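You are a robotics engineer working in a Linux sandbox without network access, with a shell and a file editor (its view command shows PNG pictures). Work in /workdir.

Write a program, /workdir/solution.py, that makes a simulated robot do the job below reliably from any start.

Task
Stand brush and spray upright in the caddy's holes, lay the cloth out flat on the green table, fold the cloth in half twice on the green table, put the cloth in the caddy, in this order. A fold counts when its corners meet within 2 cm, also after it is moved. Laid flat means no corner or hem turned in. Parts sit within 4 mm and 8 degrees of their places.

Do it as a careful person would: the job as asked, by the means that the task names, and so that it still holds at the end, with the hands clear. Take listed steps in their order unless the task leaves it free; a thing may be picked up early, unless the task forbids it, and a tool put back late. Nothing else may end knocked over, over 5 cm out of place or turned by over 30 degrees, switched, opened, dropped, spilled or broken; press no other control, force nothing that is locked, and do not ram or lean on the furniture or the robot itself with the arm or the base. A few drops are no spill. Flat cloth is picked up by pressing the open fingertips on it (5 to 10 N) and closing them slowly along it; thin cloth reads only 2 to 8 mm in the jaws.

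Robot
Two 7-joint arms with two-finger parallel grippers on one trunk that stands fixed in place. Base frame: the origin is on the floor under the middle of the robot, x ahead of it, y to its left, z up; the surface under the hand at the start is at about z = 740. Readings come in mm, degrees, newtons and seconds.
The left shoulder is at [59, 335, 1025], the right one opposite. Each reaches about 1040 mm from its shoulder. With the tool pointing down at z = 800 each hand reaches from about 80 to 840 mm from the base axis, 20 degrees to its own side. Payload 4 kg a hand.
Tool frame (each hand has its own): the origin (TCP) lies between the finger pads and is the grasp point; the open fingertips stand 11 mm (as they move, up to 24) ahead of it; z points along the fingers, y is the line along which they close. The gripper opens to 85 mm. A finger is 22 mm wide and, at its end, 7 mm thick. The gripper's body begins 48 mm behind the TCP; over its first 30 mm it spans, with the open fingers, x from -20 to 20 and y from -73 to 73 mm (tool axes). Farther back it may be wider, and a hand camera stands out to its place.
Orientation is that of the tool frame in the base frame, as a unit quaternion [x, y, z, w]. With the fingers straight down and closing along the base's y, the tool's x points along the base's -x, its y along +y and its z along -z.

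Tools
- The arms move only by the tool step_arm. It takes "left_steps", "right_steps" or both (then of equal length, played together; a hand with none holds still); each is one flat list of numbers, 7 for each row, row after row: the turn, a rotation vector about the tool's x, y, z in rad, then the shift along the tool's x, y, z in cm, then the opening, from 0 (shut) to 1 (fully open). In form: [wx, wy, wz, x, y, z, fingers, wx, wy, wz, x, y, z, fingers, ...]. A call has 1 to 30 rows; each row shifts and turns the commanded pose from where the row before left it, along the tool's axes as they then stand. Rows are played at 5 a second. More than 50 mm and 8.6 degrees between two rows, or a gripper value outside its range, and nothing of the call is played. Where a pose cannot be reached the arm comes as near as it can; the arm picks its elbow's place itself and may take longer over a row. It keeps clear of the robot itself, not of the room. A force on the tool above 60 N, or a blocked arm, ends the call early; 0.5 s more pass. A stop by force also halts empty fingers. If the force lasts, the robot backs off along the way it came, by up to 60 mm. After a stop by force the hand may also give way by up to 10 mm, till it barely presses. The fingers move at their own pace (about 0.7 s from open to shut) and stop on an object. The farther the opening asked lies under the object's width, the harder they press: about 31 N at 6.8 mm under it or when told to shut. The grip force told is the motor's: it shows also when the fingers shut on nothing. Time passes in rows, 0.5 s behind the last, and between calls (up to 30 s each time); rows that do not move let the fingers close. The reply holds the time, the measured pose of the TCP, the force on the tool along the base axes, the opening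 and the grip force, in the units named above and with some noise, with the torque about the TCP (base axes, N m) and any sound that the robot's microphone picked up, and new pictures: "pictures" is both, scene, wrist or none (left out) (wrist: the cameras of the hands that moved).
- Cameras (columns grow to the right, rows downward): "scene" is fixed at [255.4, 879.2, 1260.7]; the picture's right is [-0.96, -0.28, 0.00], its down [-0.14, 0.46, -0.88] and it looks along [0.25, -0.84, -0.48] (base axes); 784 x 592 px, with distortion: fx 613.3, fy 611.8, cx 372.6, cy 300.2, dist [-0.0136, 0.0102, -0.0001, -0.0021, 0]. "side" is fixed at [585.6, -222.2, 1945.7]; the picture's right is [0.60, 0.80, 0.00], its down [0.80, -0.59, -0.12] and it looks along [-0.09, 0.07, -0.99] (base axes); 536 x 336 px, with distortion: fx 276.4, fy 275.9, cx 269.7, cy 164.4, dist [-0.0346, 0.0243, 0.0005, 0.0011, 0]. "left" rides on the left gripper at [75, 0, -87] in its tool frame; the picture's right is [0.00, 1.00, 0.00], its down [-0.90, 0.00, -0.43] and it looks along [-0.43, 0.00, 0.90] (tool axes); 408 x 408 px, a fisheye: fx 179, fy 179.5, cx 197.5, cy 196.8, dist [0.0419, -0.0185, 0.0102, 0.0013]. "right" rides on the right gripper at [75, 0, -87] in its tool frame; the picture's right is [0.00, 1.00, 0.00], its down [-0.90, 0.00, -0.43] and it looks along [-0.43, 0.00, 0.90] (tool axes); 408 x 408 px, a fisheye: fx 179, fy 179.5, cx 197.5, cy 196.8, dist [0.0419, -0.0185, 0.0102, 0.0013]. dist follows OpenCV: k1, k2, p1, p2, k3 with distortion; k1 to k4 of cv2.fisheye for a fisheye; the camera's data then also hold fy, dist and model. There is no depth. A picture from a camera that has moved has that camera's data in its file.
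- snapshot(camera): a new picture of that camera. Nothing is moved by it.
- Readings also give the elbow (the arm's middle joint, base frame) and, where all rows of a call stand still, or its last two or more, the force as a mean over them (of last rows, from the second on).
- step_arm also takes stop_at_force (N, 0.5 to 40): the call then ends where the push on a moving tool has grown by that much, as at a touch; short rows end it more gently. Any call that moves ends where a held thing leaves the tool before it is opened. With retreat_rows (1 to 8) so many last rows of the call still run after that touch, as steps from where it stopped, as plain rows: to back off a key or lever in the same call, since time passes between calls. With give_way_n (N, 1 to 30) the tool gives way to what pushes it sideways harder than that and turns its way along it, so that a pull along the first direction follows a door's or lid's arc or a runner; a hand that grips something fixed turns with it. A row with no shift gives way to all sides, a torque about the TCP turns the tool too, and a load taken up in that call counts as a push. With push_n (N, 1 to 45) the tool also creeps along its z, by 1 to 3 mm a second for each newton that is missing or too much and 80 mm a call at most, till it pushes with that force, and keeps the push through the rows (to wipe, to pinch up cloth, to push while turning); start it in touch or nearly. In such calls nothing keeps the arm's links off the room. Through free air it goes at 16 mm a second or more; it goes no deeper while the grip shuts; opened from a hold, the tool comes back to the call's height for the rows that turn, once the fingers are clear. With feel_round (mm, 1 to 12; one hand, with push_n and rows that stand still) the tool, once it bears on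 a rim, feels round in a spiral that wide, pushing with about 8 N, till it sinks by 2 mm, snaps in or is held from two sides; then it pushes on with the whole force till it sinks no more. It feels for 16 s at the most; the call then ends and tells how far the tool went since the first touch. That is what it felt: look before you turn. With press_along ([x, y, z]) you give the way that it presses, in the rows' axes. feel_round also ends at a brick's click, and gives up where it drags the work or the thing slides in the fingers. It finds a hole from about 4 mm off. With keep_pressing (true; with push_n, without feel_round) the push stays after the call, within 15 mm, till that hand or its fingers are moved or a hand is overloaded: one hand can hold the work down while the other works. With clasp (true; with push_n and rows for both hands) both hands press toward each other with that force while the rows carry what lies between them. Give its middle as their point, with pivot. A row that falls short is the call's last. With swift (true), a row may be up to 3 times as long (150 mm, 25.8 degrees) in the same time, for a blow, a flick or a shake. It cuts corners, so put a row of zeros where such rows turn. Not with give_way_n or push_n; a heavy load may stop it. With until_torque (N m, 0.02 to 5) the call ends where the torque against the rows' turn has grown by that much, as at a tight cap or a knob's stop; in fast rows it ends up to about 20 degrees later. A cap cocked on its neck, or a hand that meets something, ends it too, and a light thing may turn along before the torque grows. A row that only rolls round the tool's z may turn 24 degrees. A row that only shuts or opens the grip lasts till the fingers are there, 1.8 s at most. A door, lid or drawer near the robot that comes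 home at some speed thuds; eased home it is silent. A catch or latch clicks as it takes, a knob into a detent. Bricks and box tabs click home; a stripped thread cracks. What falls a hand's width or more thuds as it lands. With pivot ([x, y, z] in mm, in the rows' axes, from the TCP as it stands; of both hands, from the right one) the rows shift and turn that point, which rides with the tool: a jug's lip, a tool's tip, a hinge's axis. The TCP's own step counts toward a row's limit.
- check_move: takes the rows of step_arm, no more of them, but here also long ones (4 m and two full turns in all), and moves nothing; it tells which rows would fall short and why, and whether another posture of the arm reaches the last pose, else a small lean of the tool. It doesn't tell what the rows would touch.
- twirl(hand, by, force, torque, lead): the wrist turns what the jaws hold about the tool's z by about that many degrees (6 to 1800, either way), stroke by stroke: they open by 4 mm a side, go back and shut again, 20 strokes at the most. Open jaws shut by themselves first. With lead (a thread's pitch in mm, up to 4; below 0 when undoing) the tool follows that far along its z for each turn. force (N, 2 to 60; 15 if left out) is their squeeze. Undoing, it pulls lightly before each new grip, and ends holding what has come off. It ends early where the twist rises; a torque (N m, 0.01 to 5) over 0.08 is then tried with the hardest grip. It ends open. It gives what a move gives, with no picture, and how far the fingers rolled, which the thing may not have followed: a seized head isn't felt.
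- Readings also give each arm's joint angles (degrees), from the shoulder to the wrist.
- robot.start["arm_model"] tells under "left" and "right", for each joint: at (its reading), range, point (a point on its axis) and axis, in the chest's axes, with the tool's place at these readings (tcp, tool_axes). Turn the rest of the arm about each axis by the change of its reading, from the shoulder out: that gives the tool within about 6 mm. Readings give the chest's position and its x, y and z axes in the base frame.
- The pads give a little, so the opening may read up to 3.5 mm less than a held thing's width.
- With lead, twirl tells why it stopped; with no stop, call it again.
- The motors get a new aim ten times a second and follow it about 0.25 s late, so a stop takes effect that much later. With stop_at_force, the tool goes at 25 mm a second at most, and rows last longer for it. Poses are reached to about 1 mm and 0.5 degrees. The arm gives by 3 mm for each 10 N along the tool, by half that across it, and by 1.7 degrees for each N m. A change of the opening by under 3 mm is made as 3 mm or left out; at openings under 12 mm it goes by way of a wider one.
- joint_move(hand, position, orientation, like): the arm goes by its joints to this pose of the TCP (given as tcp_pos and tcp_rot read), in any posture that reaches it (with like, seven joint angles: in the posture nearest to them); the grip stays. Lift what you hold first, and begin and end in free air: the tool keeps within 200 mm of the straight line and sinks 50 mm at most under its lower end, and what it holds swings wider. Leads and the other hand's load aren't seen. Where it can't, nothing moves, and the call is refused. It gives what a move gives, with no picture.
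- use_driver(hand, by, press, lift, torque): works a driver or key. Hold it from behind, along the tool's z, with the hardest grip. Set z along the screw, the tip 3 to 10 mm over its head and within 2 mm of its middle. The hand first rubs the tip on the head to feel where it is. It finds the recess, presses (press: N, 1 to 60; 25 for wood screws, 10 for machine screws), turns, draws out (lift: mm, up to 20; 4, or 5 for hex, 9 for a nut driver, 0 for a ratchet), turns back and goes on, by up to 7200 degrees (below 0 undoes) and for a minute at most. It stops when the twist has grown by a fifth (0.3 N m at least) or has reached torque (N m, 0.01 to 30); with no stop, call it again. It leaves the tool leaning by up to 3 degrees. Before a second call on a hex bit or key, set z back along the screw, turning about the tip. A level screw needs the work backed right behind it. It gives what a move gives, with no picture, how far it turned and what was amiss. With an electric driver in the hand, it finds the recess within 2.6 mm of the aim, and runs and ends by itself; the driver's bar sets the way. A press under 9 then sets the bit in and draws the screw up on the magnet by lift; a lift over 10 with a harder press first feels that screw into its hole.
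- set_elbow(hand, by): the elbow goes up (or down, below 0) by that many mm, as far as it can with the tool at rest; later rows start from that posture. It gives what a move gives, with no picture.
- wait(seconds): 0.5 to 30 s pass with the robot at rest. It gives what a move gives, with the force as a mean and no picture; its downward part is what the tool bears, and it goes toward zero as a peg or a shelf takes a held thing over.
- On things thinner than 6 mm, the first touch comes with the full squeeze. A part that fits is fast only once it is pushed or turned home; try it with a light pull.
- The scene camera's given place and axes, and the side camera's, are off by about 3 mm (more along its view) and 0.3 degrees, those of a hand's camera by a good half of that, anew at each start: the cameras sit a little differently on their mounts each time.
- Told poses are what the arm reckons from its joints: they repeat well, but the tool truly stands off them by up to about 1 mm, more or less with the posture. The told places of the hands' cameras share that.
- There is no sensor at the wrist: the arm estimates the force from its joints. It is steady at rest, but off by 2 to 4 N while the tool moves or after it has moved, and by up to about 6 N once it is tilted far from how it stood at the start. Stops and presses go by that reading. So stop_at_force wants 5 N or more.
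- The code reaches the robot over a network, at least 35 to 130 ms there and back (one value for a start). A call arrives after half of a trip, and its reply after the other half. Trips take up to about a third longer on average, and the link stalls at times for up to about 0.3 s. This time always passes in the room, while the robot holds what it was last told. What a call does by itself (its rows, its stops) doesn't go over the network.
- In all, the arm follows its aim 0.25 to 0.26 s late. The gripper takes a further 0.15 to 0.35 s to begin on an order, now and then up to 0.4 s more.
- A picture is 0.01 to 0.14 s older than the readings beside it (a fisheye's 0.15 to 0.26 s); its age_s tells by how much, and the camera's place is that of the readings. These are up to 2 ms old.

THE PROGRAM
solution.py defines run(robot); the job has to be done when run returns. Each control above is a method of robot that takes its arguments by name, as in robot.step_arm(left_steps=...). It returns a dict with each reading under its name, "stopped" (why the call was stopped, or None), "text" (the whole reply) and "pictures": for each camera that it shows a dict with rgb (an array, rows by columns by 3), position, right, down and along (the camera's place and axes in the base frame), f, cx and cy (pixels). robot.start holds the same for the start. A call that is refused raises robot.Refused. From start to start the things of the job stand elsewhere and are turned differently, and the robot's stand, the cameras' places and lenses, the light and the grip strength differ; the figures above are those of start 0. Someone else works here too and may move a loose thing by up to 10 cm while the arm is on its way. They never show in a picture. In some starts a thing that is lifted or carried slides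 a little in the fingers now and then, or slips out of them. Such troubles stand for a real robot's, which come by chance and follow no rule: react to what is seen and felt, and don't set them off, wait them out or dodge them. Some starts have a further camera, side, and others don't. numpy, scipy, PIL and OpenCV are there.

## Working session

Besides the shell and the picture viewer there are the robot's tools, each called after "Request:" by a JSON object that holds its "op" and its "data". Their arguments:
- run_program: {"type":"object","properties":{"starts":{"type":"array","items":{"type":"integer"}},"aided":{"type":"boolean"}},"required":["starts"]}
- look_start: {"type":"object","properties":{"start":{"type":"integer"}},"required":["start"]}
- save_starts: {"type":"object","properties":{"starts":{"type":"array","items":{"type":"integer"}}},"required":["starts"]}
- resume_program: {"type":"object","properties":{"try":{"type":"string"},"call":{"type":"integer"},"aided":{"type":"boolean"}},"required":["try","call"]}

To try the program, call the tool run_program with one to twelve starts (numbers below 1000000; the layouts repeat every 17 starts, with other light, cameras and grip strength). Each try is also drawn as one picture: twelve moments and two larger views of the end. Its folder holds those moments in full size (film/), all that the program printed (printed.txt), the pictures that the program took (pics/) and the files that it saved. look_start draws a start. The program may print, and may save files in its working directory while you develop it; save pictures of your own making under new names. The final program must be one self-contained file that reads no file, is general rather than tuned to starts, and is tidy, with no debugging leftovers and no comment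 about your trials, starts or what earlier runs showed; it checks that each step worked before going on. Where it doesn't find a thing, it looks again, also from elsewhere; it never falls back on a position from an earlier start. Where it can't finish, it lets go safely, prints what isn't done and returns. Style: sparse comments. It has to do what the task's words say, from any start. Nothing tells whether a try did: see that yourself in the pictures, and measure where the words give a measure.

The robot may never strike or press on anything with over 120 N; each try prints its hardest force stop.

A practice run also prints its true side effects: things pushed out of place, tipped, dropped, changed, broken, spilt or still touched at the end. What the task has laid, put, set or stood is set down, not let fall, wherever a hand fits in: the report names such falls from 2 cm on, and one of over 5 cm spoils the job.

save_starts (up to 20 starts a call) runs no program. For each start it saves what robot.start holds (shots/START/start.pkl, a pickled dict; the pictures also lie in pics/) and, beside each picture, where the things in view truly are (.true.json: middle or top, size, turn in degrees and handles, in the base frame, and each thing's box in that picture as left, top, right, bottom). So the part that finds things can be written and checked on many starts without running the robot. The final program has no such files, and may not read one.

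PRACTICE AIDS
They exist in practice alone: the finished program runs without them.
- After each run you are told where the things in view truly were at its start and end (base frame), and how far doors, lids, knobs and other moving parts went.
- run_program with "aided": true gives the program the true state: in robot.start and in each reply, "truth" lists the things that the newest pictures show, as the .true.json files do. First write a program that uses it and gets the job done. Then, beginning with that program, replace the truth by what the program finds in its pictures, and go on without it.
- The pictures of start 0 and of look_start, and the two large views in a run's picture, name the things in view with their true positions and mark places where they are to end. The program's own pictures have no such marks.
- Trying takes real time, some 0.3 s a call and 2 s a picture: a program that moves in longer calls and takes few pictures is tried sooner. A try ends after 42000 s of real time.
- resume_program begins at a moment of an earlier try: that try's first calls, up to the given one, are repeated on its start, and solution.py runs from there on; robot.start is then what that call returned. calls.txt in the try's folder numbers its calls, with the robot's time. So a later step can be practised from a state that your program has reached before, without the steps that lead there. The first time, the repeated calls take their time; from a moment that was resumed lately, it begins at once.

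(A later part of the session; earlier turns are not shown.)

```bash
cd /workdir/dev; cat hands.py items.py
```

```text
# ---------------------------------------------------------------- what all steps share

class Trouble(Exception):
    pass


class Bench(Arms):
    """The robot at its table."""
    caddy = None

    def tip(self, h):
        return self.p[h] + TIP * self.R[h][:, 2]

    def holds(self, h):
        return self.w[h] == 0 and self.width(h) > 0.5

    def on_table(self, xy, margin=0):
        return self.near + margin < xy[0] < self.far - margin and self.right + margin < xy[1] < self.left - margin

    def park(self, h):
        at = vec(400, self.mid + OUT[h] * 330, TOP + 300)
        return to(at, vec(pick_yaw(h, at, 180 + OUT[h] * 60, now=self.a[h][0]), 0, 0))

    def camera_over(self, h, xy, height, yaw):
        return tip_to(h, P(xy + toward(yaw) * 75, TOP + height - 87 - TIP), yaw, 85)

    def rise(self, hands, height):
        low = {h: to(P(self.p[h], TOP + height)) for h in hands if self.p[h][2] < TOP + height - 10}
        return [low] if low else []

    def raise_elbows(self):
        for h in HANDS:
            if abs(self.last[h + "_joint angles"][2]) > 15:
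                self.read(self.robot.set_elbow(hand=h, by=200))

    def untangle(self, h):
        """Bring an empty arm whose wrist has flipped or whose elbow has sunk back to its plain posture."""
        joints = self.last[h + "_joint angles"]
        if joints[5] < 0 or abs(joints[2]) > 50:
            self.move(*self.rise([h], 110), {h: self.park(h)})
            try:
                reply = self.robot.joint_move(hand=h, position=self.p[h].tolist(), like=[5 * OUT[h], 10, 0, 100, 0, 70, -90],
                                              orientation=Rot.from_matrix(pose_rot((INWARD[h], 0, 0))).as_quat().tolist())
            except self.robot.Refused:
                return
            self.a[h] = vec(INWARD[h], 0, 0)
            self.read(reply)

    def look_around(self, turn=0):
        """Pictures of the whole table, from other places at each turn."""
        x, y = ((530, 0), (620, 60), (440, -50))[turn % 3]
        self.move(*self.rise(HANDS, 220), {"left": self.camera_over("left", vec(x - 30, y + 200), 470, 270),
                                           "right": self.camera_over("right", vec(x, y - 320), 470, 90)}, REST)
        self.sights = [Sight(self.look(name)) for name in ("right", "left", "scene")]

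    def find_caddy(self, sights, again=False):
        """Finds the caddy anew, or with again only where it seems moved; gives the picture that shows it."""
        for sight in sights:
            if again and share_seen([sight], self.caddy.solids()) > 0.85:
                return sight
            caddy = self.caddy and self.caddy.refit(sight)
            if not caddy or share_seen([sight], caddy.solids()) < 0.8:
                caddy = Caddy.find(sight, (self.near, self.far, self.right, self.left))
            if caddy:
                self.caddy, self.mid = caddy, max(0, caddy.centre[1] + Caddy.HALF + 215)
                return sight

    def find_fixtures(self):
        for turn in range(3):
            self.look_around(turn)
            edges = find_table(self.sights[:2])
            if edges:
                self.near, self.far, self.right, self.left = edges
                sight = self.find_caddy(self.sights[:2])
                if sight:
                    break
        else:
            raise Trouble("the table or the caddy is not to be seen")
        bores = {side: find_hole(sight.cam, self.caddy.hole(side), np.arange(11, 20, 0.5))[1] for side in (1, -1)}
        narrow = min(bores, key=bores.get)
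        self.side = {BRUSH: narrow, SPRAY: -narrow}
        log("table", edges, "caddy", self.caddy.centre, self.caddy.yaw, bores, "true", T(self.robot, "green table")["top"], T(self.robot, "caddy")["centre"])  #D


# ---------------------------------------------------------------- brush and spray

CARRY = 48.0


def gap_to_line(p, a, b):
    return norm(a + (b - a) * np.clip((p - a) @ (b - a) / (norm(b - a) ** 2 + 1e-9), 0, 1) - p)


class ItemWork(Bench):
    def locate(self, item):
        for turn in range(4):
            x = item.find(self.sights, self.on_table) if self.sights else None
            if x is not None:
                return x
            self.look_around(turn)
        raise Trouble(f"the {item.name} is not to be seen")

    def neighbours(self, item):
        return [x[:2] for k, x in self.places.items() if k is not item]

    def setting_yaw(self, h, item):
        yaw = self.caddy.yaw + 90 * self.side[item]
        return pick_yaw(h, self.caddy.hole(self.side[item]), yaw, 360)

    def stance(self, h, item, xy):
        """Yaw and lean for taking an upright thing from above, clear of its neighbour."""
        def worth(a):
            d = toward(a[0])
            room = min([max(abs((n - xy) @ d) - 20 - a[1], abs((n - xy) @ perp(d)) - 65) for n in self.neighbours(item)] + [45])
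            return room - a[1] - abs(a[0] - self.setting_yaw(h, item)) / 20
        ways = [vec(yaw, lean, 0) for yaw in range(0, 360, 10) for lean in range(0, 41, 8) if yaw_margin(h, xy, yaw) > 25
                and all(in_reach(h, P(xy, TOP + z), (yaw, lean, 0)) for z in (50, 145))]
        if not ways:
            raise Trouble(f"the {item.name} is out of reach")
        return max(ways, key=worth)

    def close_look(self, h, item, x, pose):
        """Hover over a thing till it is seen where it was expected; pose gives the hand's angles for a place."""
        for _ in range(4):
            a = pose(x)
            self.move(*self.rise([h], 170), {h: to(P(x, TOP + 170), a, 85)}, REST)
            self.sights = [Sight(self.look(h))]
            seen = item.find(self.sights, self.on_table)
            log("   hover", item.name, x, "->", seen, "true", true_item(self.robot, item))  #D
            if seen is None or len(seen) != len(x):
                return None
            x, moved = seen, norm(seen[:2] - x[:2])
            if moved < 15:
                return x

    def take(self, h, item, xy):
        """Grip an upright thing; gives where its foot is in the tool's frame, as the camera sees it."""
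        xy = self.close_look(h, item, xy, lambda xy: self.stance(h, item, xy))
        if xy is None:
            return None
        a, wide = self.a[h].round(), 2 * item.radius + 28
        self.move({h: to(P(xy, TOP + 150), a, wide)})
        stopped = self.move({h: to(P(xy, TOP + item.grip), a)}, stop_at_force=9)["stopped"]
        sight = Sight(self.look(h), gripping=True)
        seen = item.foot_seen(sight.cam, P(xy, TOP))[:2]
        log("   at grip", xy, "->", seen, share_seen([sight], item.solids(P(seen, TOP))), "true", true_item(self.robot, item))  #D
        if not stopped and norm(seen - xy) < 7 and share_seen([sight], item.solids(P(seen, TOP))) > 0.5:
            self.move({h: to(w=2 * item.radius + 4)}, {h: to(w=2 * item.radius - 9), "rows": 2})
            if self.grips(h, item):
                sight = Sight(self.look(h), gripping=True)
                seen = item.foot_seen(sight.cam, P(self.p[h], TOP))
                log("   gripped", self.p[h], "->", seen, "true", true_item(self.robot, item))  #D
                self.seating = item.slip_seen(sight, seen, self.R[h][:, 1])[0]
                return self.R[h].T @ (seen - self.p[h])
        self.move({h: to(w=wide)}, {"rows": 2}, *self.rise([h], 170))

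    def grips(self, h, item):
        return self.w[h] < 2 * item.radius and -5 < self.width(h) - 2 * item.radius < 10

    def carry(self, h, item, xy, a):
        """Take the held thing to a place, low over the table and round its neighbour."""
        here, z = self.p[h][:2], TOP + CARRY + item.grip
        routes = [[xy]] + [[n + toward(k) * 100, xy] for n in self.neighbours(item) for k in range(0, 360, 20)]

        def cost(route):
            legs = list(zip([here] + route, route))
            room = min([gap_to_line(n, *leg) for n in self.neighbours(item) for leg in legs] + [66])
            return sum(norm(q - p) for p, q in legs) - 20 * room + 500 * (not self.on_table(route[0], 20))
        route = min(routes, key=cost)
        turns = [self.a[h] + (a - self.a[h]) * (k + 1) / len(route) for k in range(len(route))]
        self.move({h: to(P(here, z))}, *[{h: to(P(p, z), turn)} for p, turn in zip(route, turns)], REST, speed=150)
        return self.grips(h, item)

    def has_slipped(self, h, item, foot, sight):
        seating, share = item.slip_seen(sight, self.p[h] + self.R[h] @ foot, self.R[h][:, 1])
        log("   slip", seating - self.seating, share, true_item(self.robot, item))  #D
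        return share < 0.45 or (np.abs(seating - self.seating) > (11, 9)).any()

    def sight_hole(self, h, item, foot):
        """Carry the thing beside its hole and find the hole from straight above."""
        lean, side = round(self.a[h][1]), self.side[item]
        for _ in range(4):
            hole, yaw = self.caddy.hole(side), self.setting_yaw(h, item)
            if not self.carry(h, item, hole + toward(yaw) * 56, vec(yaw, lean, 0)):
                return None
            sight = Sight(self.look(h), gripping=True)
            if self.has_slipped(h, item, foot, sight):
                return None
            if not self.find_caddy([sight]):
                self.find_caddy([Sight(self.look(name)) for name in (other(h), "scene")])
            elif norm(self.caddy.hole(side) - hole) < 12:
                xy, _, clearness = find_hole(sight.cam, self.caddy.hole(side), item.bore + np.arange(-0.75, 0.8, 0.25))
                log("   hole", hole, "->", xy, float(_), clearness, "true", vec(*T(self.robot, "caddy")["centre"][:2]) + vec(107.5, 40 * self.side[item]), true_item(self.robot, item))  #D
                if clearness > 0.2:
                    return xy
        return None

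    def seat(self, h, item, hole, foot):
        """Lower the thing into the hole; where it lands on the rim, lift it and try beside."""
        floor, d = TOP + Caddy.FLOOR, toward(self.a[h][0])

        def shift(xy, z):
            return {h: to(P(xy, z) - self.R[h] @ foot)}

        def now():
            return self.p[h] + self.R[h] @ foot
        self.move(shift(hole, TOP + CARRY), REST, speed=120)
        beside = sorted(((1.5 * i, 1.7 * (j + i % 2 / 2)) for i in range(-3, 4) for j in range(-2, 2)),
                        key=lambda p: math.hypot(p[0], 1.3 * p[1]))
        aim = hole
        for ahead, left in beside[1:16]:
            self.move(shift(aim, floor - 3), stop_at_force=6)
            log("   seat height", now()[2] - floor, "at", now()[:2] - hole)  #D
            if now()[2] < floor + 22 or not self.grips(h, item):
                break
            self.move(shift(hole + d * ahead + perp(d) * left, now()[2] + 4))
            aim = now()
        return now()[2] < floor + 22 and self.grips(h, item)

    def set_down(self, h, item, foot, a):
        """Stand the held thing on a free part of the table and let it go."""
        def shift(z):
            return {h: to(P(spot, TOP + z) - pose_rot(a) @ foot, a)}
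        spots = [vec(x, self.mid + y) for x in (640, 690) for y in (-60, -130, 10)]
        spot = max(spots, key=lambda p: min([norm(p - n) for n in self.neighbours(item)] + [150]))
        self.move(*self.rise([h], 240), {other(h): to(vec(300, OUT[other(h)] * 420, TOP + 360))})
        self.move(shift(160), shift(55), speed=150)
        if self.grips(h, item):
            self.move(shift(-8), stop_at_force=6)
        clear = self.p[h] - self.R[h][:, 2] * 60
        self.move({h: to(w=85)}, {"rows": 3}, {h: to(clear)}, {h: to(P(clear, TOP + 230))}, speed=150)

    def stand_up(self, h, item, x):
        """Take a lying thing across its middle, turn it upright and stand it on the table."""
        def pose(x):
            return vec(pick_yaw(h, x[:2], x[2] + 180, 360), -20, 0)
        x = self.close_look(h, item, x, pose)
        if x is None:
            return
        a, (foot, axis) = pose(x), item.pose(x)
        tip = P(foot + axis * 62, TOP + 7)
        self.move({h: to(tip + UP * 30 - TIP * pose_rot(a)[:, 2], a, 2 * item.radius + 26)})
        self.move({h: to(tip - TIP * pose_rot(a)[:, 2], a)}, stop_at_force=9)
        self.move({h: to(w=2 * item.radius - 9)}, {"rows": 3})
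        if self.grips(h, item):
            self.set_down(h, item, self.R[h].T @ (foot - self.p[h]), vec(205, 70, 0))

    def in_hole(self, item, sights):
        solids = item.solids(P(self.caddy.hole(self.side[item]), TOP + Caddy.FLOOR), sunk=Caddy.BLOCK - Caddy.FLOOR)
        log("   in hole?", item.name, share_seen(sights, solids), true_item(self.robot, item))  #D
        return share_seen(sights, solids) > 0.28

    def stand_in_hole(self, item, h="right"):
        for _ in range(6):
            x = self.places[item] = self.locate(item)
            note(self, item.name)  #D
            if len(x) == 3:
                self.stand_up(h, item, x)
            else:
                foot = self.take(h, item, x)
                hole = None if foot is None else self.sight_hole(h, item, foot)
                if hole is not None and self.seat(h, item, hole, foot):
                    self.move({h: to(w=2 * item.radius + 16)}, {"rows": 2}, *self.rise([h], 180), {h: to(w=85)}, REST, speed=150)
                    sights = [Sight(self.look(h))]
                    self.find_caddy(sights)
                    if self.in_hole(item, sights):
                        self.places[item] = hole
                        return
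                elif self.grips(h, item):
                    self.set_down(h, item, foot, self.a[h].copy())
            self.sights = []
        raise Trouble(f"the {item.name} does not stand in its hole")
```

```bash
cd /workdir/dev; head -c 29000 cloth.py
```

```text
# ---------------------------------------------------------------- handling the cloth

def jaws(xy, height, a, w):
    """Pose that puts the middle between the fingertips at a place; open fingers are shorter."""
    return to(P(xy, TOP + height + abs(a[1]) / 5) - (TIP - 13 * (w / 85) ** 2.6) * pose_rot(a)[:, 2], a, w)


class Edge:
    """A stretch of the cloth between both hands."""

    def __init__(self, arms, apart=0):
        left, right = (arms.tip(h)[:2] for h in HANDS)
        self.centre, self.span, self.apart = (left + right) / 2, norm(left - right), apart
        self.line = 90 + wrap(heading(left - right) - 90)
        self.yaws = {h: arms.a[h][0] - self.line for h in HANDS}

    def at(self, centre, height, roll=0, line=90, span=None):
        """Leg that holds it level, the left hand toward line, with the wrists rolled ahead and leaning apart."""
        d = toward(line)
        return {h: tip_to(h, P(centre + OUT[h] * d * (span or self.span) / 2, TOP + height), self.yaws[h] + line,
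                          lean=perp(d) * roll - OUT[h] * d * self.apart) for h in HANDS}

    def lift(self, goal, height, span=None):
        """Legs that raise it and square it up on the way to a place."""
        return [self.at(self.centre + (goal - self.centre) * t, height * share, line=self.line + (90 - self.line) * t,
                        span=self.span + ((span or self.span) - self.span) * min(1, 2 * t))
                for t, share in ((0.03, 0.3), (0.15, 0.85), (0.4, 1), (0.7, 1), (1, 1))]


class ClothHands(Bench):
    camera_error, doubted = vec(0, 0, 0), False

    def true_look(self, h):
        cam = self.look(h)
        cam.p -= self.R[h] @ self.camera_error * (h == "left")
        return cam

    def shape(self, h, z=1.5):
        return Shape(self.true_look(h), (self.near - 40, self.far, self.right, self.left + 70), TOP + z)

    def view(self, h, xy, height=420, yaw=180, z=1.5):
        """The cloth from straight above, by one hand's camera; an idle hand goes out of the way."""
        idle, f = [k for k in HANDS if not self.holds(k)], other(h)
        apart = [{f: to(self.park(f)["p"])}] if f in idle and norm(self.p[h] - self.p[f]) < 230 else []
        self.move(*self.rise(idle, 110), *apart,
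                  {k: self.camera_over(k, xy, height, yaw) if k == h else self.park(k) for k in idle}, REST)
        return self.shape(h, z)

    def survey(self, at, z):
        for h in HANDS:
            self.untangle(h)
        for elsewhere in (vec(480, self.mid + 200), self.caddy.centre, vec(660, self.mid)):
            for _ in range(2):
                s = self.view("left" if at[1] > -100 else "right", at, z=z)
                if not s.area or (s.whole and norm(s.centre - at) < 130):
                    break
                at = s.centre
            if s.area:
                self.find_caddy([Sight(self.look("right"))], again=True)
                return s
            at = elsewhere
        raise Trouble("the cloth is not to be seen")

    def grip_at(self, h, xy, yaw, pitch=0, then=None, step=180):
        """Place and angles for a pinch; None where the hand does not get to it."""
        holes = [self.caddy.hole(side) for side in (1, -1)]
        if not self.on_table(xy, 15) or min(norm(xy - p) for p in holes) < 85:
            return None
        yaw = pick_yaw(h, xy, yaw, step, then, INWARD[h], holes)
        ways = (vec(yaw, pitch + p, 0) for p in sorted(range(-15, 16, 5), key=abs))
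        return next(((xy, a) for a in ways if in_reach(h, P(xy, TOP), a)), None)

    def approach(self, grips, width, pile=0, seen=None):
        """Bring the open fingertips just over the cloth, unless it has left where it was seen."""
        def at(height):
            return {h: jaws(xy, height, a, width) for h, (xy, a) in grips.items()}
        idle, first = [h for h in HANDS if not self.holds(h)], next(iter(grips))
        self.move(*self.rise(idle, 70), {**{h: self.park(h) for h in idle}, **at(110 if seen else 80)}, REST if seen else at(pile + 22))
        if seen:
            self.doubted = not self.doubted and self.shape(first).beyond(seen, grips[first][0]) > 700
            if self.doubted:
                log("   moved!")  #D
                return False
            self.move(at(pile + 22))
        self.move({**at(pile + 4), "speed": 100})
        return True

    def shut(self, hands, lift=0):
        self.move({h: to(self.p[h] + UP * lift) for h in hands}, {h: to(w=5) for h in hands}, {h: to(w=0) for h in hands})
        # The jaws squeeze from their first touch on, so a wad that gives way is held weakly.
        weak = [h for h in hands if self.holds(h) and self.last[h + "_grasp_force"] < 10]
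        if weak:
            log("   weak", *["%.1f:%d" % (self.width(h), self.last[h + "_grasp_force"]) for h in weak])  #D
            self.move({h: to(w=self.width(h) + 4) for h in weak}, {h: to(w=0) for h in weak})
        log("   pinched", *["%.1f:%d" % (self.width(h), self.last[h + "_grasp_force"]) for h in hands])  #D
        return all(map(self.holds, hands))

    def pinch(self, grips, pile=0, seen=None):
        """Press the open fingertips on the cloth and close them along it."""
        if not self.approach(grips, 40, pile, seen):
            return False
        self.move(*[{h: to(w=w) for h in grips} for w in (40, 40, *np.linspace(40, 10 + 0.75 * pile, 6))], push_n=7)
        return self.shut(grips, 3.5)

    def let_go(self, hands, width=26):
        self.move({h: to(w=width) for h in hands}, {"rows": 2}, {h: to(self.p[h] - self.R[h][:, 2] * 55) for h in hands}, speed=120)

    def put_down(self):
        """Lower whatever the hands hold to the table and let it go."""
        shut = [h for h in HANDS if self.w[h] == 0]
        high = [h for h in shut if self.holds(h) and self.tip(h)[2] > TOP + 30]
        if high:
            self.move(*self.rise(shut, 110), {h: tip_to(h, vec(480, self.mid + OUT[h] * 90, TOP + 20), self.a[h][0]) for h in high})
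        if shut:
            self.let_go(shut)

    def draw(self, edge, path, speed, y=0):
        """Take an edge through places (from the table's near edge, height, roll); tells whether it is still held."""
        if all(map(self.holds, HANDS)):
            self.move(*[edge.at(vec(self.near + x, self.mid + y), *pose) for x, *pose in path], speed=speed)
        return all(map(self.holds, HANDS))

    def comb_place(self, h):
        return vec(self.near - 60, self.mid + OUT[h] * 140)

    @staticmethod
    def comb(hang, roll=0):
        """A path that draws a hanging hem over the table's near edge, so that no corner lands pointing ahead."""
        return [(-62, hang + 20, roll), (-60, hang + 2, roll), (-25, hang - 42, roll), (60, hang - 53, roll)]


class Unfolding(ClothHands):
    tried, relaid = (), 0
    last_held, strokes = vec(1, 0), ()

    def reach_in(self, h, point, aim, back, w=None):
        """Pose of a nearly level hand, camera below, that stands back from a point."""
        yaw = INWARD[h] + OUT[h] * aim
        a = leaned(yaw, toward(yaw) * 76)
        return to(point - back * pose_rot(a)[:, 2], a, w)

    def sight_tip(self, h, top, height):
        """Find the lowest corner of the hanging cloth from two sides."""
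        views = []
        for _ in range(4):
            self.move({h: self.reach_in(h, P(top, height + 50), (-25, 15)[len(views)], 125, 85)}, REST)
            cam = self.look(h)
            tips = hanging_tips(cam, top)
            was, height = height, np.clip(tips[0][2] if tips else height + 90, TOP + 100, top[2] - 170)
            if tips and height < was + 45:
                views.append((cam.p, tips))
            if len(views) == 2:
                return lowest_tip(views, top), height
        return None, height

    def catch_corner(self, h):
        """Let the cloth hang from hand h and take its lowest corner with the other hand."""
        f, here = other(h), self.tip(h)
        top, height = vec(520, self.mid + (25 if h == "left" else -15), TOP + 520), TOP + 170
        legs = [{h: tip_to(h, top, INWARD[h]), f: self.reach_in(f, P(top, height + 50), -25, 125, 85)}, {"rows": 3}]
        if here[2] < TOP + 300:
            over = here if here[1] < self.mid - 170 else (here + top) / 2
            legs.insert(0, {h: tip_to(h, P(over, TOP + 350), (self.a[h][0] + INWARD[h]) / 2),
                            f: to(vec(480, self.mid + OUT[f] * 270, TOP + 270), (INWARD[f], 0, 0), 85)})
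        self.move(*legs)
        for back in (8, -4, -4):
            if not self.holds(h):
                break
            tip, height = self.sight_tip(f, top, height)
            note(self, "hang")  #D
            log("   tip", tip)  #D
            if tip is not None:
                grip = tip + unit(top - tip) * 27
                self.move({f: self.reach_in(f, grip, 5, 80)}, {f: self.reach_in(f, grip, 5, back), "speed": 120}, {f: to(w=0)})
                if self.holds(f):
                    return self.holds(h)
                self.move({f: to(w=85)}, {"rows": 1}, {f: self.reach_in(f, grip, 5, 125)})
        return False

    def stretch(self, edge, centre, height, most):
        """Move the hands apart till the edge is taut, and take that for its span."""
        self.move(edge.at(centre, height, span=most), stop_at_force=5, speed=25)
        edge.span = Edge(self).span - 5
        log("   taut", edge.span, "of", most)  #D

    def lay_doubled(self, h):
        """From a point in hand h and the corner below it, lay the cloth down doubled, so that a side corner shows."""
        f, edge = other(h), Edge(self)
        edge.yaws = {k: INWARD[k] - 90 for k in HANDS}
        span, middle = norm(self.tip(h) - self.p[f]), (self.tip(h) + self.tip(f)) / 2
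        start, end = vec(720, self.mid + 10), vec(max(345, self.near + 60), self.mid + 10)
        legs = []
        for t in (1 / 3, 2 / 3):
            c, d = middle + (P(start, TOP + 290) - middle) * t, rot((1, 0, 0), -OUT[h] * 90 * t) @ UP * (span - 35) / 2
            legs.append({h: tip_to(h, c + d, INWARD[h]), f: tip_to(f, c - d, INWARD[f], lean=toward(INWARD[f]) * 76 * (1 - t))})
        self.move(*legs, edge.at(start, 290, span=span - 25))
        if all(map(self.holds, HANDS)):
            self.stretch(edge, start, 290, span + 15)
            self.move(*[edge.at(start + (end - start) * t, z) for t, z in ((0.2, 256), (0.53, 147), (0.86, 41), (1, 6))], speed=200)
        return self.holds(f) and self.tip(f)[2] < TOP + 20

    def lay_flat(self, way, span=None):
        """Lift the two held corners with the hem taut between them, and lay the cloth out behind them."""
        edge, end = Edge(self), max(325 - self.near, 85)
        start = vec(self.near + (60 if way > 0 else end + 395), self.mid)
        self.move(*edge.lift(start, 315, span or SIDE - 80), {"rows": 2})
        if span:
            edge.span = span
        elif all(map(self.holds, HANDS)):
            self.stretch(edge, start, 315, SIDE - 40)
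        if way > 0:
            path = self.comb(278) + [(190, 175), (290, 70), (340, 26)]
        else:
            path = [(end + x, z) for x, z in ((390, 285), (305, 258), (175, 160), (55, 65), (0, 26))]
        # The hem hangs below the fingers: a step back lays it down pointing outward.
        self.draw(edge, path, 200)
        self.draw(edge, [(path[-1][0] - 28 * way, 4)], 80)
        self.last_held, self.strokes = vec(way, 0), ()

    def corner_grip(self, s, h, tip, inward, then=None):
        depth = next((d for d in range(28, 58, 2) if s.footing(tip + inward * d, heading(inward), 40) > 0.7), 58)
        return self.grip_at(h, tip + inward * depth, heading(inward), then=then)

    def side_corner(self, s, h):
        """The corner at the end of the hem that runs from hand h."""
        here, k = self.tip(h)[:2], int(h == "right")
        corners = [q for q in s.corners if q.seen and 65 < q.angle < 108 and 205 < norm(here - q.tip) < SIDE + 5
                   and q.tip[0] > here[0] + 100 and q.sides[k] @ unit(here - q.tip) > 0.9]
        return max(corners, key=lambda q: OUT[h] * heading(q.tip - here), default=None)

    def unfold(self, h):
        """With some of the cloth in hand h, work toward two neighbouring corners and lay it out by them."""
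        for _ in range(4):
            f = other(h)
            if not self.catch_corner(h):
                return
            if norm(self.tip(h) - self.p[f]) < 290:
                self.move({h: to(w=40)}, {"rows": 2}, {h: self.park(h)})
            elif self.lay_doubled(h):
                self.let_go([h], 30)
                s = self.view(h, vec(self.tip(f)[0] + 150, self.mid + OUT[h] * 20), 330, 180 + OUT[h] * 45)
                corner = self.side_corner(s, f)
                grip = corner and self.corner_grip(s, h, corner.tip, corner.inward, then=(self.comb_place(h), OUT[h] * 50))
                note(self, "tent", s, [grip] if grip else [])  #D
                if grip and self.pinch({h: grip}):
                    return self.lay_flat(1)
                if grip:
                    self.let_go([h])
            else:
                return
            h = f

    def hem_grips(self, s):
        """Grips just inside two sound corners with a whole hem between them, the way to lay and the span."""
        if self.relaid > 3 or s.area < 0.62 * SIDE ** 2:
            return None
        found = []
        for p, q in ((p, q) for p in s.corners for q in s.corners if min(p.worth, q.worth) > 0.25):
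            d, length = unit(q.tip - p.tip), norm(q.tip - p.tip)
            if not SIDE - 32 < length < SIDE + 12 or p.sides[0] @ d < 0.95 or q.sides[1] @ d > -0.95:
                continue
            way = 1 if d[1] > -0.2 else -1
            line, grips = 90 + wrap(heading(d * way) - 90), {}
            for h, c, along, across in (("right" if way > 0 else "left", p, *p.sides), ("left" if way > 0 else "right", q, *q.sides[::-1])):
                later = self.comb_place(h) if way > 0 else vec(340, self.mid + OUT[h] * 140)
                grips[h] = self.grip_at(h, c.tip + along * 14 + across * 30, line, then=(later, 90 - line))
            if all(grips.values()):
                worth = p.worth * q.worth + 0.1 * way + 0.2 * perp(d) @ self.last_held - max(0, SIDE - 4 - length) / 60
                found.append((worth, grips, way, np.clip(length, SIDE - 8, SIDE) - 28))
        return max(found, key=lambda x: x[0])[1:] if found else None

    def any_grip(self, s):
        """A hand and its grip on the most promising corner of the outline."""
        found = []
        spots = [(q.tip, q.inward, q.worth + 0.1 * q.seen + norm(q.tip - s.centre) / 500) for q in s.corners]
        for tip, inward, worth in spots + [(s.centre + (28, 0), vec(-1, 0), -0.5)]:
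            for h in HANDS:
                grip = self.corner_grip(s, h, tip, inward)
                if grip and abs(self.caddy.room(grip[0]) + 2) > 40:
                    again = sum(norm(grip[0] - xy) < 25 for xy in self.tried)
                    found.append((worth - norm(grip[0] - SHOULDER[h]) / 3000 - 0.5 * again, h, grip))
        if not found:
            raise Trouble("the cloth is out of reach")
        return max(found, key=lambda x: x[0])[1:]

    def open_out(self, s):
        hem = self.hem_grips(s)
        self.relaid = self.relaid + 1 if hem else 0
        if hem:
            note(self, "relay%d" % hem[1], s, hem[0].values())  #D
            if self.pinch(hem[0]):
                self.lay_flat(*hem[1:])
        else:
            h, grip = self.any_grip(s)
            self.tried += (grip[0],)
            note(self, "first", s, [grip])  #D
            if self.pinch({h: grip}, pile=10 * (self.caddy.room(grip[0]) < 0)):
                self.unfold(h)
        return vec(self.near + 270, self.mid)


class Smoothing(Unfolding):
    def free_for_finger(self, xy):
        return self.on_table(xy, 12) and self.caddy.room(xy) > 28 and all(norm(xy - self.caddy.hole(k)) > 85 for k in (1, -1))

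    def wiped_in_vain(self, end, out, slack):
        before = [was for at, way, was in self.strokes if way @ out > 0.9 and abs((end - at) @ perp(out)) < 60]
        return bool(before) and slack > before[-1] - 6

    def pick_stroke(self, s):
        """Where to hold, and from where to where to wipe, to take the most slack out of a spread cloth."""
        if s.area < 0.62 * SIDE ** 2 or len(self.strokes) > 9:
            return None
        lines = [(end, out, start + out * 25, SIDE - norm(end - start)) for end, out, start in s.chords()]
        most, blunt = max(line[3] for line in lines), max(missing for *_, missing in s.blunt_corners())
        turned_in = most > 75 or blunt > 12 or any(slack > 25 and self.wiped_in_vain(end, out, slack) for end, out, _, slack in lines)
        if turned_in and self.hem_grips(s):
            return None
        found = []
        for end, out, hold, slack in lines:
            beyond = max((k for k in range(0, int(min(slack, 90)) + 1, 2) if self.free_for_finger(end + out * k)), default=0)
            hopeless = self.wiped_in_vain(end, out, slack) or (not 18 < slack < 40 and self.wiped_in_vain(end, -out, slack))
            if slack > (28 if turned_in else 13) and beyond > slack / 2 and self.free_for_finger(hold) and not hopeless:
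                worth = slack + 12 * out @ self.last_held + norm(end - s.centre) / 5
                found.append((worth, hold, end - out * 8, end + out * beyond, slack))
        return max(found, key=lambda x: x[0], default=[0])[1:]

    def smooth(self, hold, start, end, slack):
        """One hand holds the cloth down while the other's fingertips wipe outward over the hem."""
        out, holes = unit(end - start), [self.caddy.hole(side) for side in (1, -1)]
        self.strokes += ((end, out, slack),)
        h = "left" if heading(start) > heading(hold) else "right"
        spots = {h: start, other(h): hold}
        yaws = {k: pick_yaw(k, xy, heading(out) + 90, now=self.a[k][0], shun=holes) for k, xy in spots.items()}

        def at(height):
            return {k: tip_to(k, P(xy, TOP + height), yaws[k], 0) for k, xy in spots.items()}
        self.move(*self.rise(HANDS, 90), at(110), at(24), {**at(6), "speed": 100})
        if all(norm(self.tip(k) - P(xy, TOP + 6)) < 10 for k, xy in spots.items()):
            self.move({other(h): to(), "rows": 3}, push_n=15, keep_pressing=True)
            self.move({h: to(), "rows": 3}, {h: tip_to(h, P(end, TOP + 6), yaws[h])}, push_n=6, speed=80)
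        self.move({h: to(self.p[h] + UP * 20)}, *self.rise(HANDS, 70), {k: to(w=40) for k in HANDS})


class Folding(ClothHands):
    """The left hand takes several layers at once by their faces, where they stand out over the table's left edge."""
    OVERHANG = 27
    edge = None

    def take_bearings(self, s, h="left"):
        """The same view with the hand turned round tells how far its pictures are off; then find the left edge closely."""
        if s.centre[1] > -100:
            turned = self.view(h, s.centre, yaw=0)
            error = (turned.centre - s.centre) / 2 if turned.whole else vec(0, 0)
            log("   camera", -error, "true", s.quad()[0].mean(0) - np.mean(self.robot.cloth["own_corners"], 0)[:2] if self.robot.cloth else "")  #D
            self.camera_error = self.R[h].T @ P(error * (norm(error) < 8), 0)
        near = vec(430, self.left)
        self.move({h: self.camera_over(h, near, 240, 160)}, REST)
        self.edge = vec(near[0], left_edge(self.true_look(h), near))
        log("   edge %.1f" % (self.edge[1] - T(self.robot, "green table")["top"][1] - 440))  #D

    def halve(self, s):
        """Pinch both ends of the middle line, lift the cloth till it hangs doubled and lay it down so."""
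        ends = max(s.middle_lines(), key=lambda ends: ends[0][1] - ends[1][1])
        d = unit(ends[0] - ends[1])
        grips = {h: self.grip_at(h, s.rim(p, -OUT[h] * d) - OUT[h] * d * 13, heading(d), then=(self.comb_place(h), 90 - heading(d)))
                 for h, p in zip(HANDS, ends)}
        note(self, "halve", s, [g for g in grips.values() if g])  #D
        if not all(grips.values()):
            self.open_out(s)
        elif self.pinch(grips, 0, s):
            edge = Edge(self)
            self.move(*edge.lift(vec(self.near + 40, self.mid), 175))
            self.draw(edge, self.comb(142, 18) + [(150, 45, 25), (240, 12, 30)], 140)
        return vec(self.near + 180, self.mid)

    def slide(self, s, start, turn, end, pile, h="left"):
        """Press on the cloth with two fingertips and slide it to a place, turning it on the way."""
        if not self.approach({h: (start, vec(90 - turn, 0, 0))}, 50, pile, s):
            return False
        self.move({h: to(self.p[h] - UP * 5.5), "speed": 20})
        self.move({h: to(), "rows": 2}, {h: to(P(end, self.p[h][2]), (90, 0, 0))}, push_n=6, speed=110)
        self.move({h: to(self.p[h] + UP * 50)})
        return True

    def take_faces(self, x, pile, h="left"):
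        """Scoop the drooping overhang up with the lower finger and shut the jaws on it."""
        a = leaned(180, toward(270) * 78)

        def at(out, lower, w):
            return {h: jaws(vec(x, self.edge[1] + out - w / 10), lower + w / 2, a, w)}
        aside = to(P((300, self.caddy.centre[1] - 230), TOP + 330), (INWARD[other(h)], 0, 0), 85)
        self.move({**at(70, 70, 60), other(h): aside}, at(55, -36, 60), {**at(4, -36, 60), "speed": 100})
        self.move(at(4, -22, 46), at(5, -12, 36), at(6, -5, 26), at(7, -2, 18), at(7, -1, 12))
        peek(self, "scooped", h)  #D
        if self.shut([h]) and self.width(h) > pile * 0.5:
            return True
        self.move(at(7, -12, 30), {"rows": 2}, at(55, -12, 30), at(55, 100, 30))
        return False

    def take_at_edge(self, s, rim, out, along, pile, h="left"):
        """Slide the cloth till a place on its rim stands out over the edge, and grip that side so far from its near corner.
        Gives the outline there; where the grip fails, the cloth is drawn back onto the table."""
        if not self.slide(s, rim - out * (self.OVERHANG + 20), wrap(90 - heading(out)), self.edge - (0, 20), pile):
            return None
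        for tried in (False, True):
            s = self.view(h, self.edge - (0, 90), 330, z=pile)
            note(self, "overhang", s)  #D
            if not s.area:
                return None
            near = s.side(90)[1]
            log("   over %.0f" % (near[1] - self.edge[1]), *["%.0f:%d" % (c[1] - self.edge[1], c[2] - TOP) for c in (self.robot.cloth or {}).get("own_corners", []) if c[1] > self.edge[1] - 40])  #D
            if not tried and 12 < near[1] - self.edge[1] < 60 and self.take_faces(near[0] + along, pile):
                return s
        back = sum(s.side(270)) / 2 + (0, 45)
        self.slide(s, back, 0, back - (0, 90), pile)

    def quarter(self, s, h="left"):
        """Carry the strip's left end over onto its right end, landing low so that the corners keep their places."""
        far, near = s.side(90)
        length = norm(far + near - sum(s.side(270))) / 2
        note(self, "quarter", s)  #D
        s = self.take_at_edge(s, (near + far) / 2, perp(unit(far - near)), 75, 3)
        if s:
            tip, (to_near, to_far) = self.tip(h)[:2], s.side(270)
            along = unit(to_far - to_near)
            goal = to_near + along * 75
            log("   depth", length - norm(tip - goal))  #D
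            goal += perp(along) * (length - norm(tip - goal) + 10)

            def at(share, height, lean):
                return self.held_at(tip + (goal - tip) * share, height, lean, heading(along) * share)
            self.move(at(0.03, 35, 62), at(0.2, 88, 40), at(0.5, 108, 18), at(0.78, 78, 5), at(0.95, 36, -5), speed=130)
            self.move(at(1, 17, -12), speed=80)
            self.move(at(1, 16, -50))
            peek(self, "down", h)  #D
            self.let_go([h], 16)
        return self.edge - (0, 210)

    @staticmethod
    def held_at(xy, height, lean, yaw=0, h="left"):
        return {h: tip_to(h, P(xy, TOP + height), yaw + 180, lean=toward(yaw - 90) * lean)}

    def stow(self, s, h="left"):
        """Take the packet by its open hem, and lay it into the tray from the right wall on."""
        note(self, "stow", s)  #D
        fold, corner = s.side(180)
        along = unit(fold - corner)
        if not self.take_at_edge(s, corner + along * 70, perp(along), 66, 6):
            return self.edge - (0, 150)
        self.move(*[self.held_at(self.edge - (0, y), *pose) for y, *pose in ((12, 60, 45), (70, 150, 25), (120, 190, 20))], speed=150)
        self.move(self.held_at(self.caddy.at(0, 200), 190, 30))
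        peek(self, "hung")  #D
        self.find_caddy([Sight(self.look(other(h)))], again=True)
        path = ((-128, 185, 40), (-126, 160, 40), (-88, 149, 38), (-40, 128, 36), (5, 90, 36), (40, 48, 38), (58, 22, 40))
        if self.holds(h):
            self.move(*[self.held_at(self.caddy.at(-10, left), *pose, self.caddy.yaw) for left, *pose in path], speed=140)
        peek(self, "in", "right")  #D
        return self.caddy.centre
```

```bash
cd /workdir/dev; tail -c +29001 cloth.py; cat job.py
```

```text
# ---------------------------------------------------------------- the job

class Job(ItemWork, Smoothing, Folding):
    STEPS = ("stand the brush in the caddy", "stand the spray in the caddy", "lay the cloth out flat",
             "fold the cloth in half", "fold the cloth a second time", "put the cloth in the caddy")
    done = 0
    cap, redo = 600, 390  #D

    def stage(self, s):
        """How many of the cloth's four steps its outline bears out."""
        corners, stray = s.quad()
        sides = np.sort(np.linalg.norm(corners - np.roll(corners, 1, 0), axis=1))
        skew = abs(norm(corners[0] - corners[2]) - norm(corners[1] - corners[3]))
        tc = np.array(self.robot.cloth["own_corners"]) if self.robot.cloth else np.zeros((4, 3))  #D
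        gaps = np.sort([norm(tc[i] - tc[j]) for i in range(4) for j in range(i)]).round()  #D
        log("   stage? area %.3f stray %.1f skew %.1f whole %s" % (s.area / SIDE ** 2, stray, skew, s.whole), sides, "gaps", gaps, "open", self.robot.cloth and self.robot.cloth["lies_open"])  #D
        if not s.whole:
            return 0
        if s.area > 0.6 * SIDE ** 2: log("   slack", [round(SIDE - norm(p - q)) for p, _, q in s.chords()[::2]], [round(b[2]) for b in s.blunt_corners()])  #D
        if s.area > 0.925 * SIDE ** 2 and stray < 14 and skew < 30:
            shortest = min(norm(end - start) for end, _, start in s.chords())
            return int(shortest > SIDE - 18 - self.relaid and all(missing < 6 for *_, missing in s.blunt_corners()))
        if sides[0] > 132 and sides[1] < 169 and SIDE - 18 < sides[2] and sides[3] < SIDE + 16 and stray < 14:
            return 2
        if s.area > 0.2 * SIDE ** 2 and sides[3] < 178 and all(self.caddy.room(p) < 0 for p in corners):
            return 4
        return 3 * (sides[0] > 135 and sides[3] < 175 and stray < 20)

    def stand_items(self):
        self.raise_elbows()
        self.find_fixtures()
        self.places = {item: self.locate(item) for item in (BRUSH, SPRAY)}
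        sights = self.sights
        for item in self.places:
            self.sights = sights
            self.stand_in_hole(item)
            self.done += 1

    def do_cloth(self, stage=0):
        at = vec(480, self.mid + 120 * (not stage))
        for _ in range(90):
            s = self.survey(at, (1.5, 3, 6, 10)[min(stage, 3)])
            seen = self.stage(s)
            stage = seen if seen <= stage + 1 else 0
            self.done, at, stroke = 2 + stage, s.centre, self.pick_stroke(s)
            if self.robot.t > self.cap + 150 * (stage > 0) and stage < 4:  #D
                note(self, "end%d" % stage, s)  #D
                raise Trouble("cap")  #D
            if stage == 4 and self.robot.t < self.redo:  #D
                note(self, "end4", s)  #D
                self.check_items()  #D
                stage = 0  #D
            if stroke:
                note(self, "wipe", s, lines=[stroke[:3]])  #D
                log("   stroke", "%d@%d" % (stroke[3], heading(stroke[2] - stroke[1])))  #D
                self.smooth(*stroke)
                stage = 0
            elif stage == 4:
                note(self, "end4", s)  #D
                return
            elif stage and self.edge is None:
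                self.take_bearings(s)
            else:
                at = (self.open_out, self.halve, self.quarter, self.stow)[stage](s)
            self.put_down()
        raise Trouble("the cloth would not take its shape")

    def check_items(self):
        """Look at the caddy once more, and stand anew what has left its hole."""
        self.sights = [Sight(self.look("right"))]
        for item in (BRUSH, SPRAY):
            for turn in range(3):
                if self.find_caddy(self.sights) and self.in_hole(item, self.sights):
                    break
                self.look_around(turn)
                if item.find(self.sights, lambda xy: self.on_table(xy) and norm(xy - self.caddy.hole(self.side[item])) > 45) is not None:
                    self.stand_in_hole(item)
                    break

    def clear_hands(self):
        self.put_down()
        self.move(*self.rise(HANDS, 200), {h: self.park(h) for h in HANDS})


def run(robot):
    robot = Spy(robot)  #D
    job = Job(robot)
    try:
        job.stand_items()
        job.do_cloth()
        job.check_items()
    except (Trouble, robot.Refused) as trouble:
        log("TROUBLE", trouble)  #D
        print(f"Stopped, as {trouble}. Not done: {'; '.join(Job.STEPS[job.done:]) or 'the last check'}.")
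    try:
        job.clear_hands()
    except robot.Refused as refusal:
        print(f"The hands are not clear: {refusal}")
    log("end real", _time.time() - _T0, "t", robot.t, "done", job.done)  #D
```

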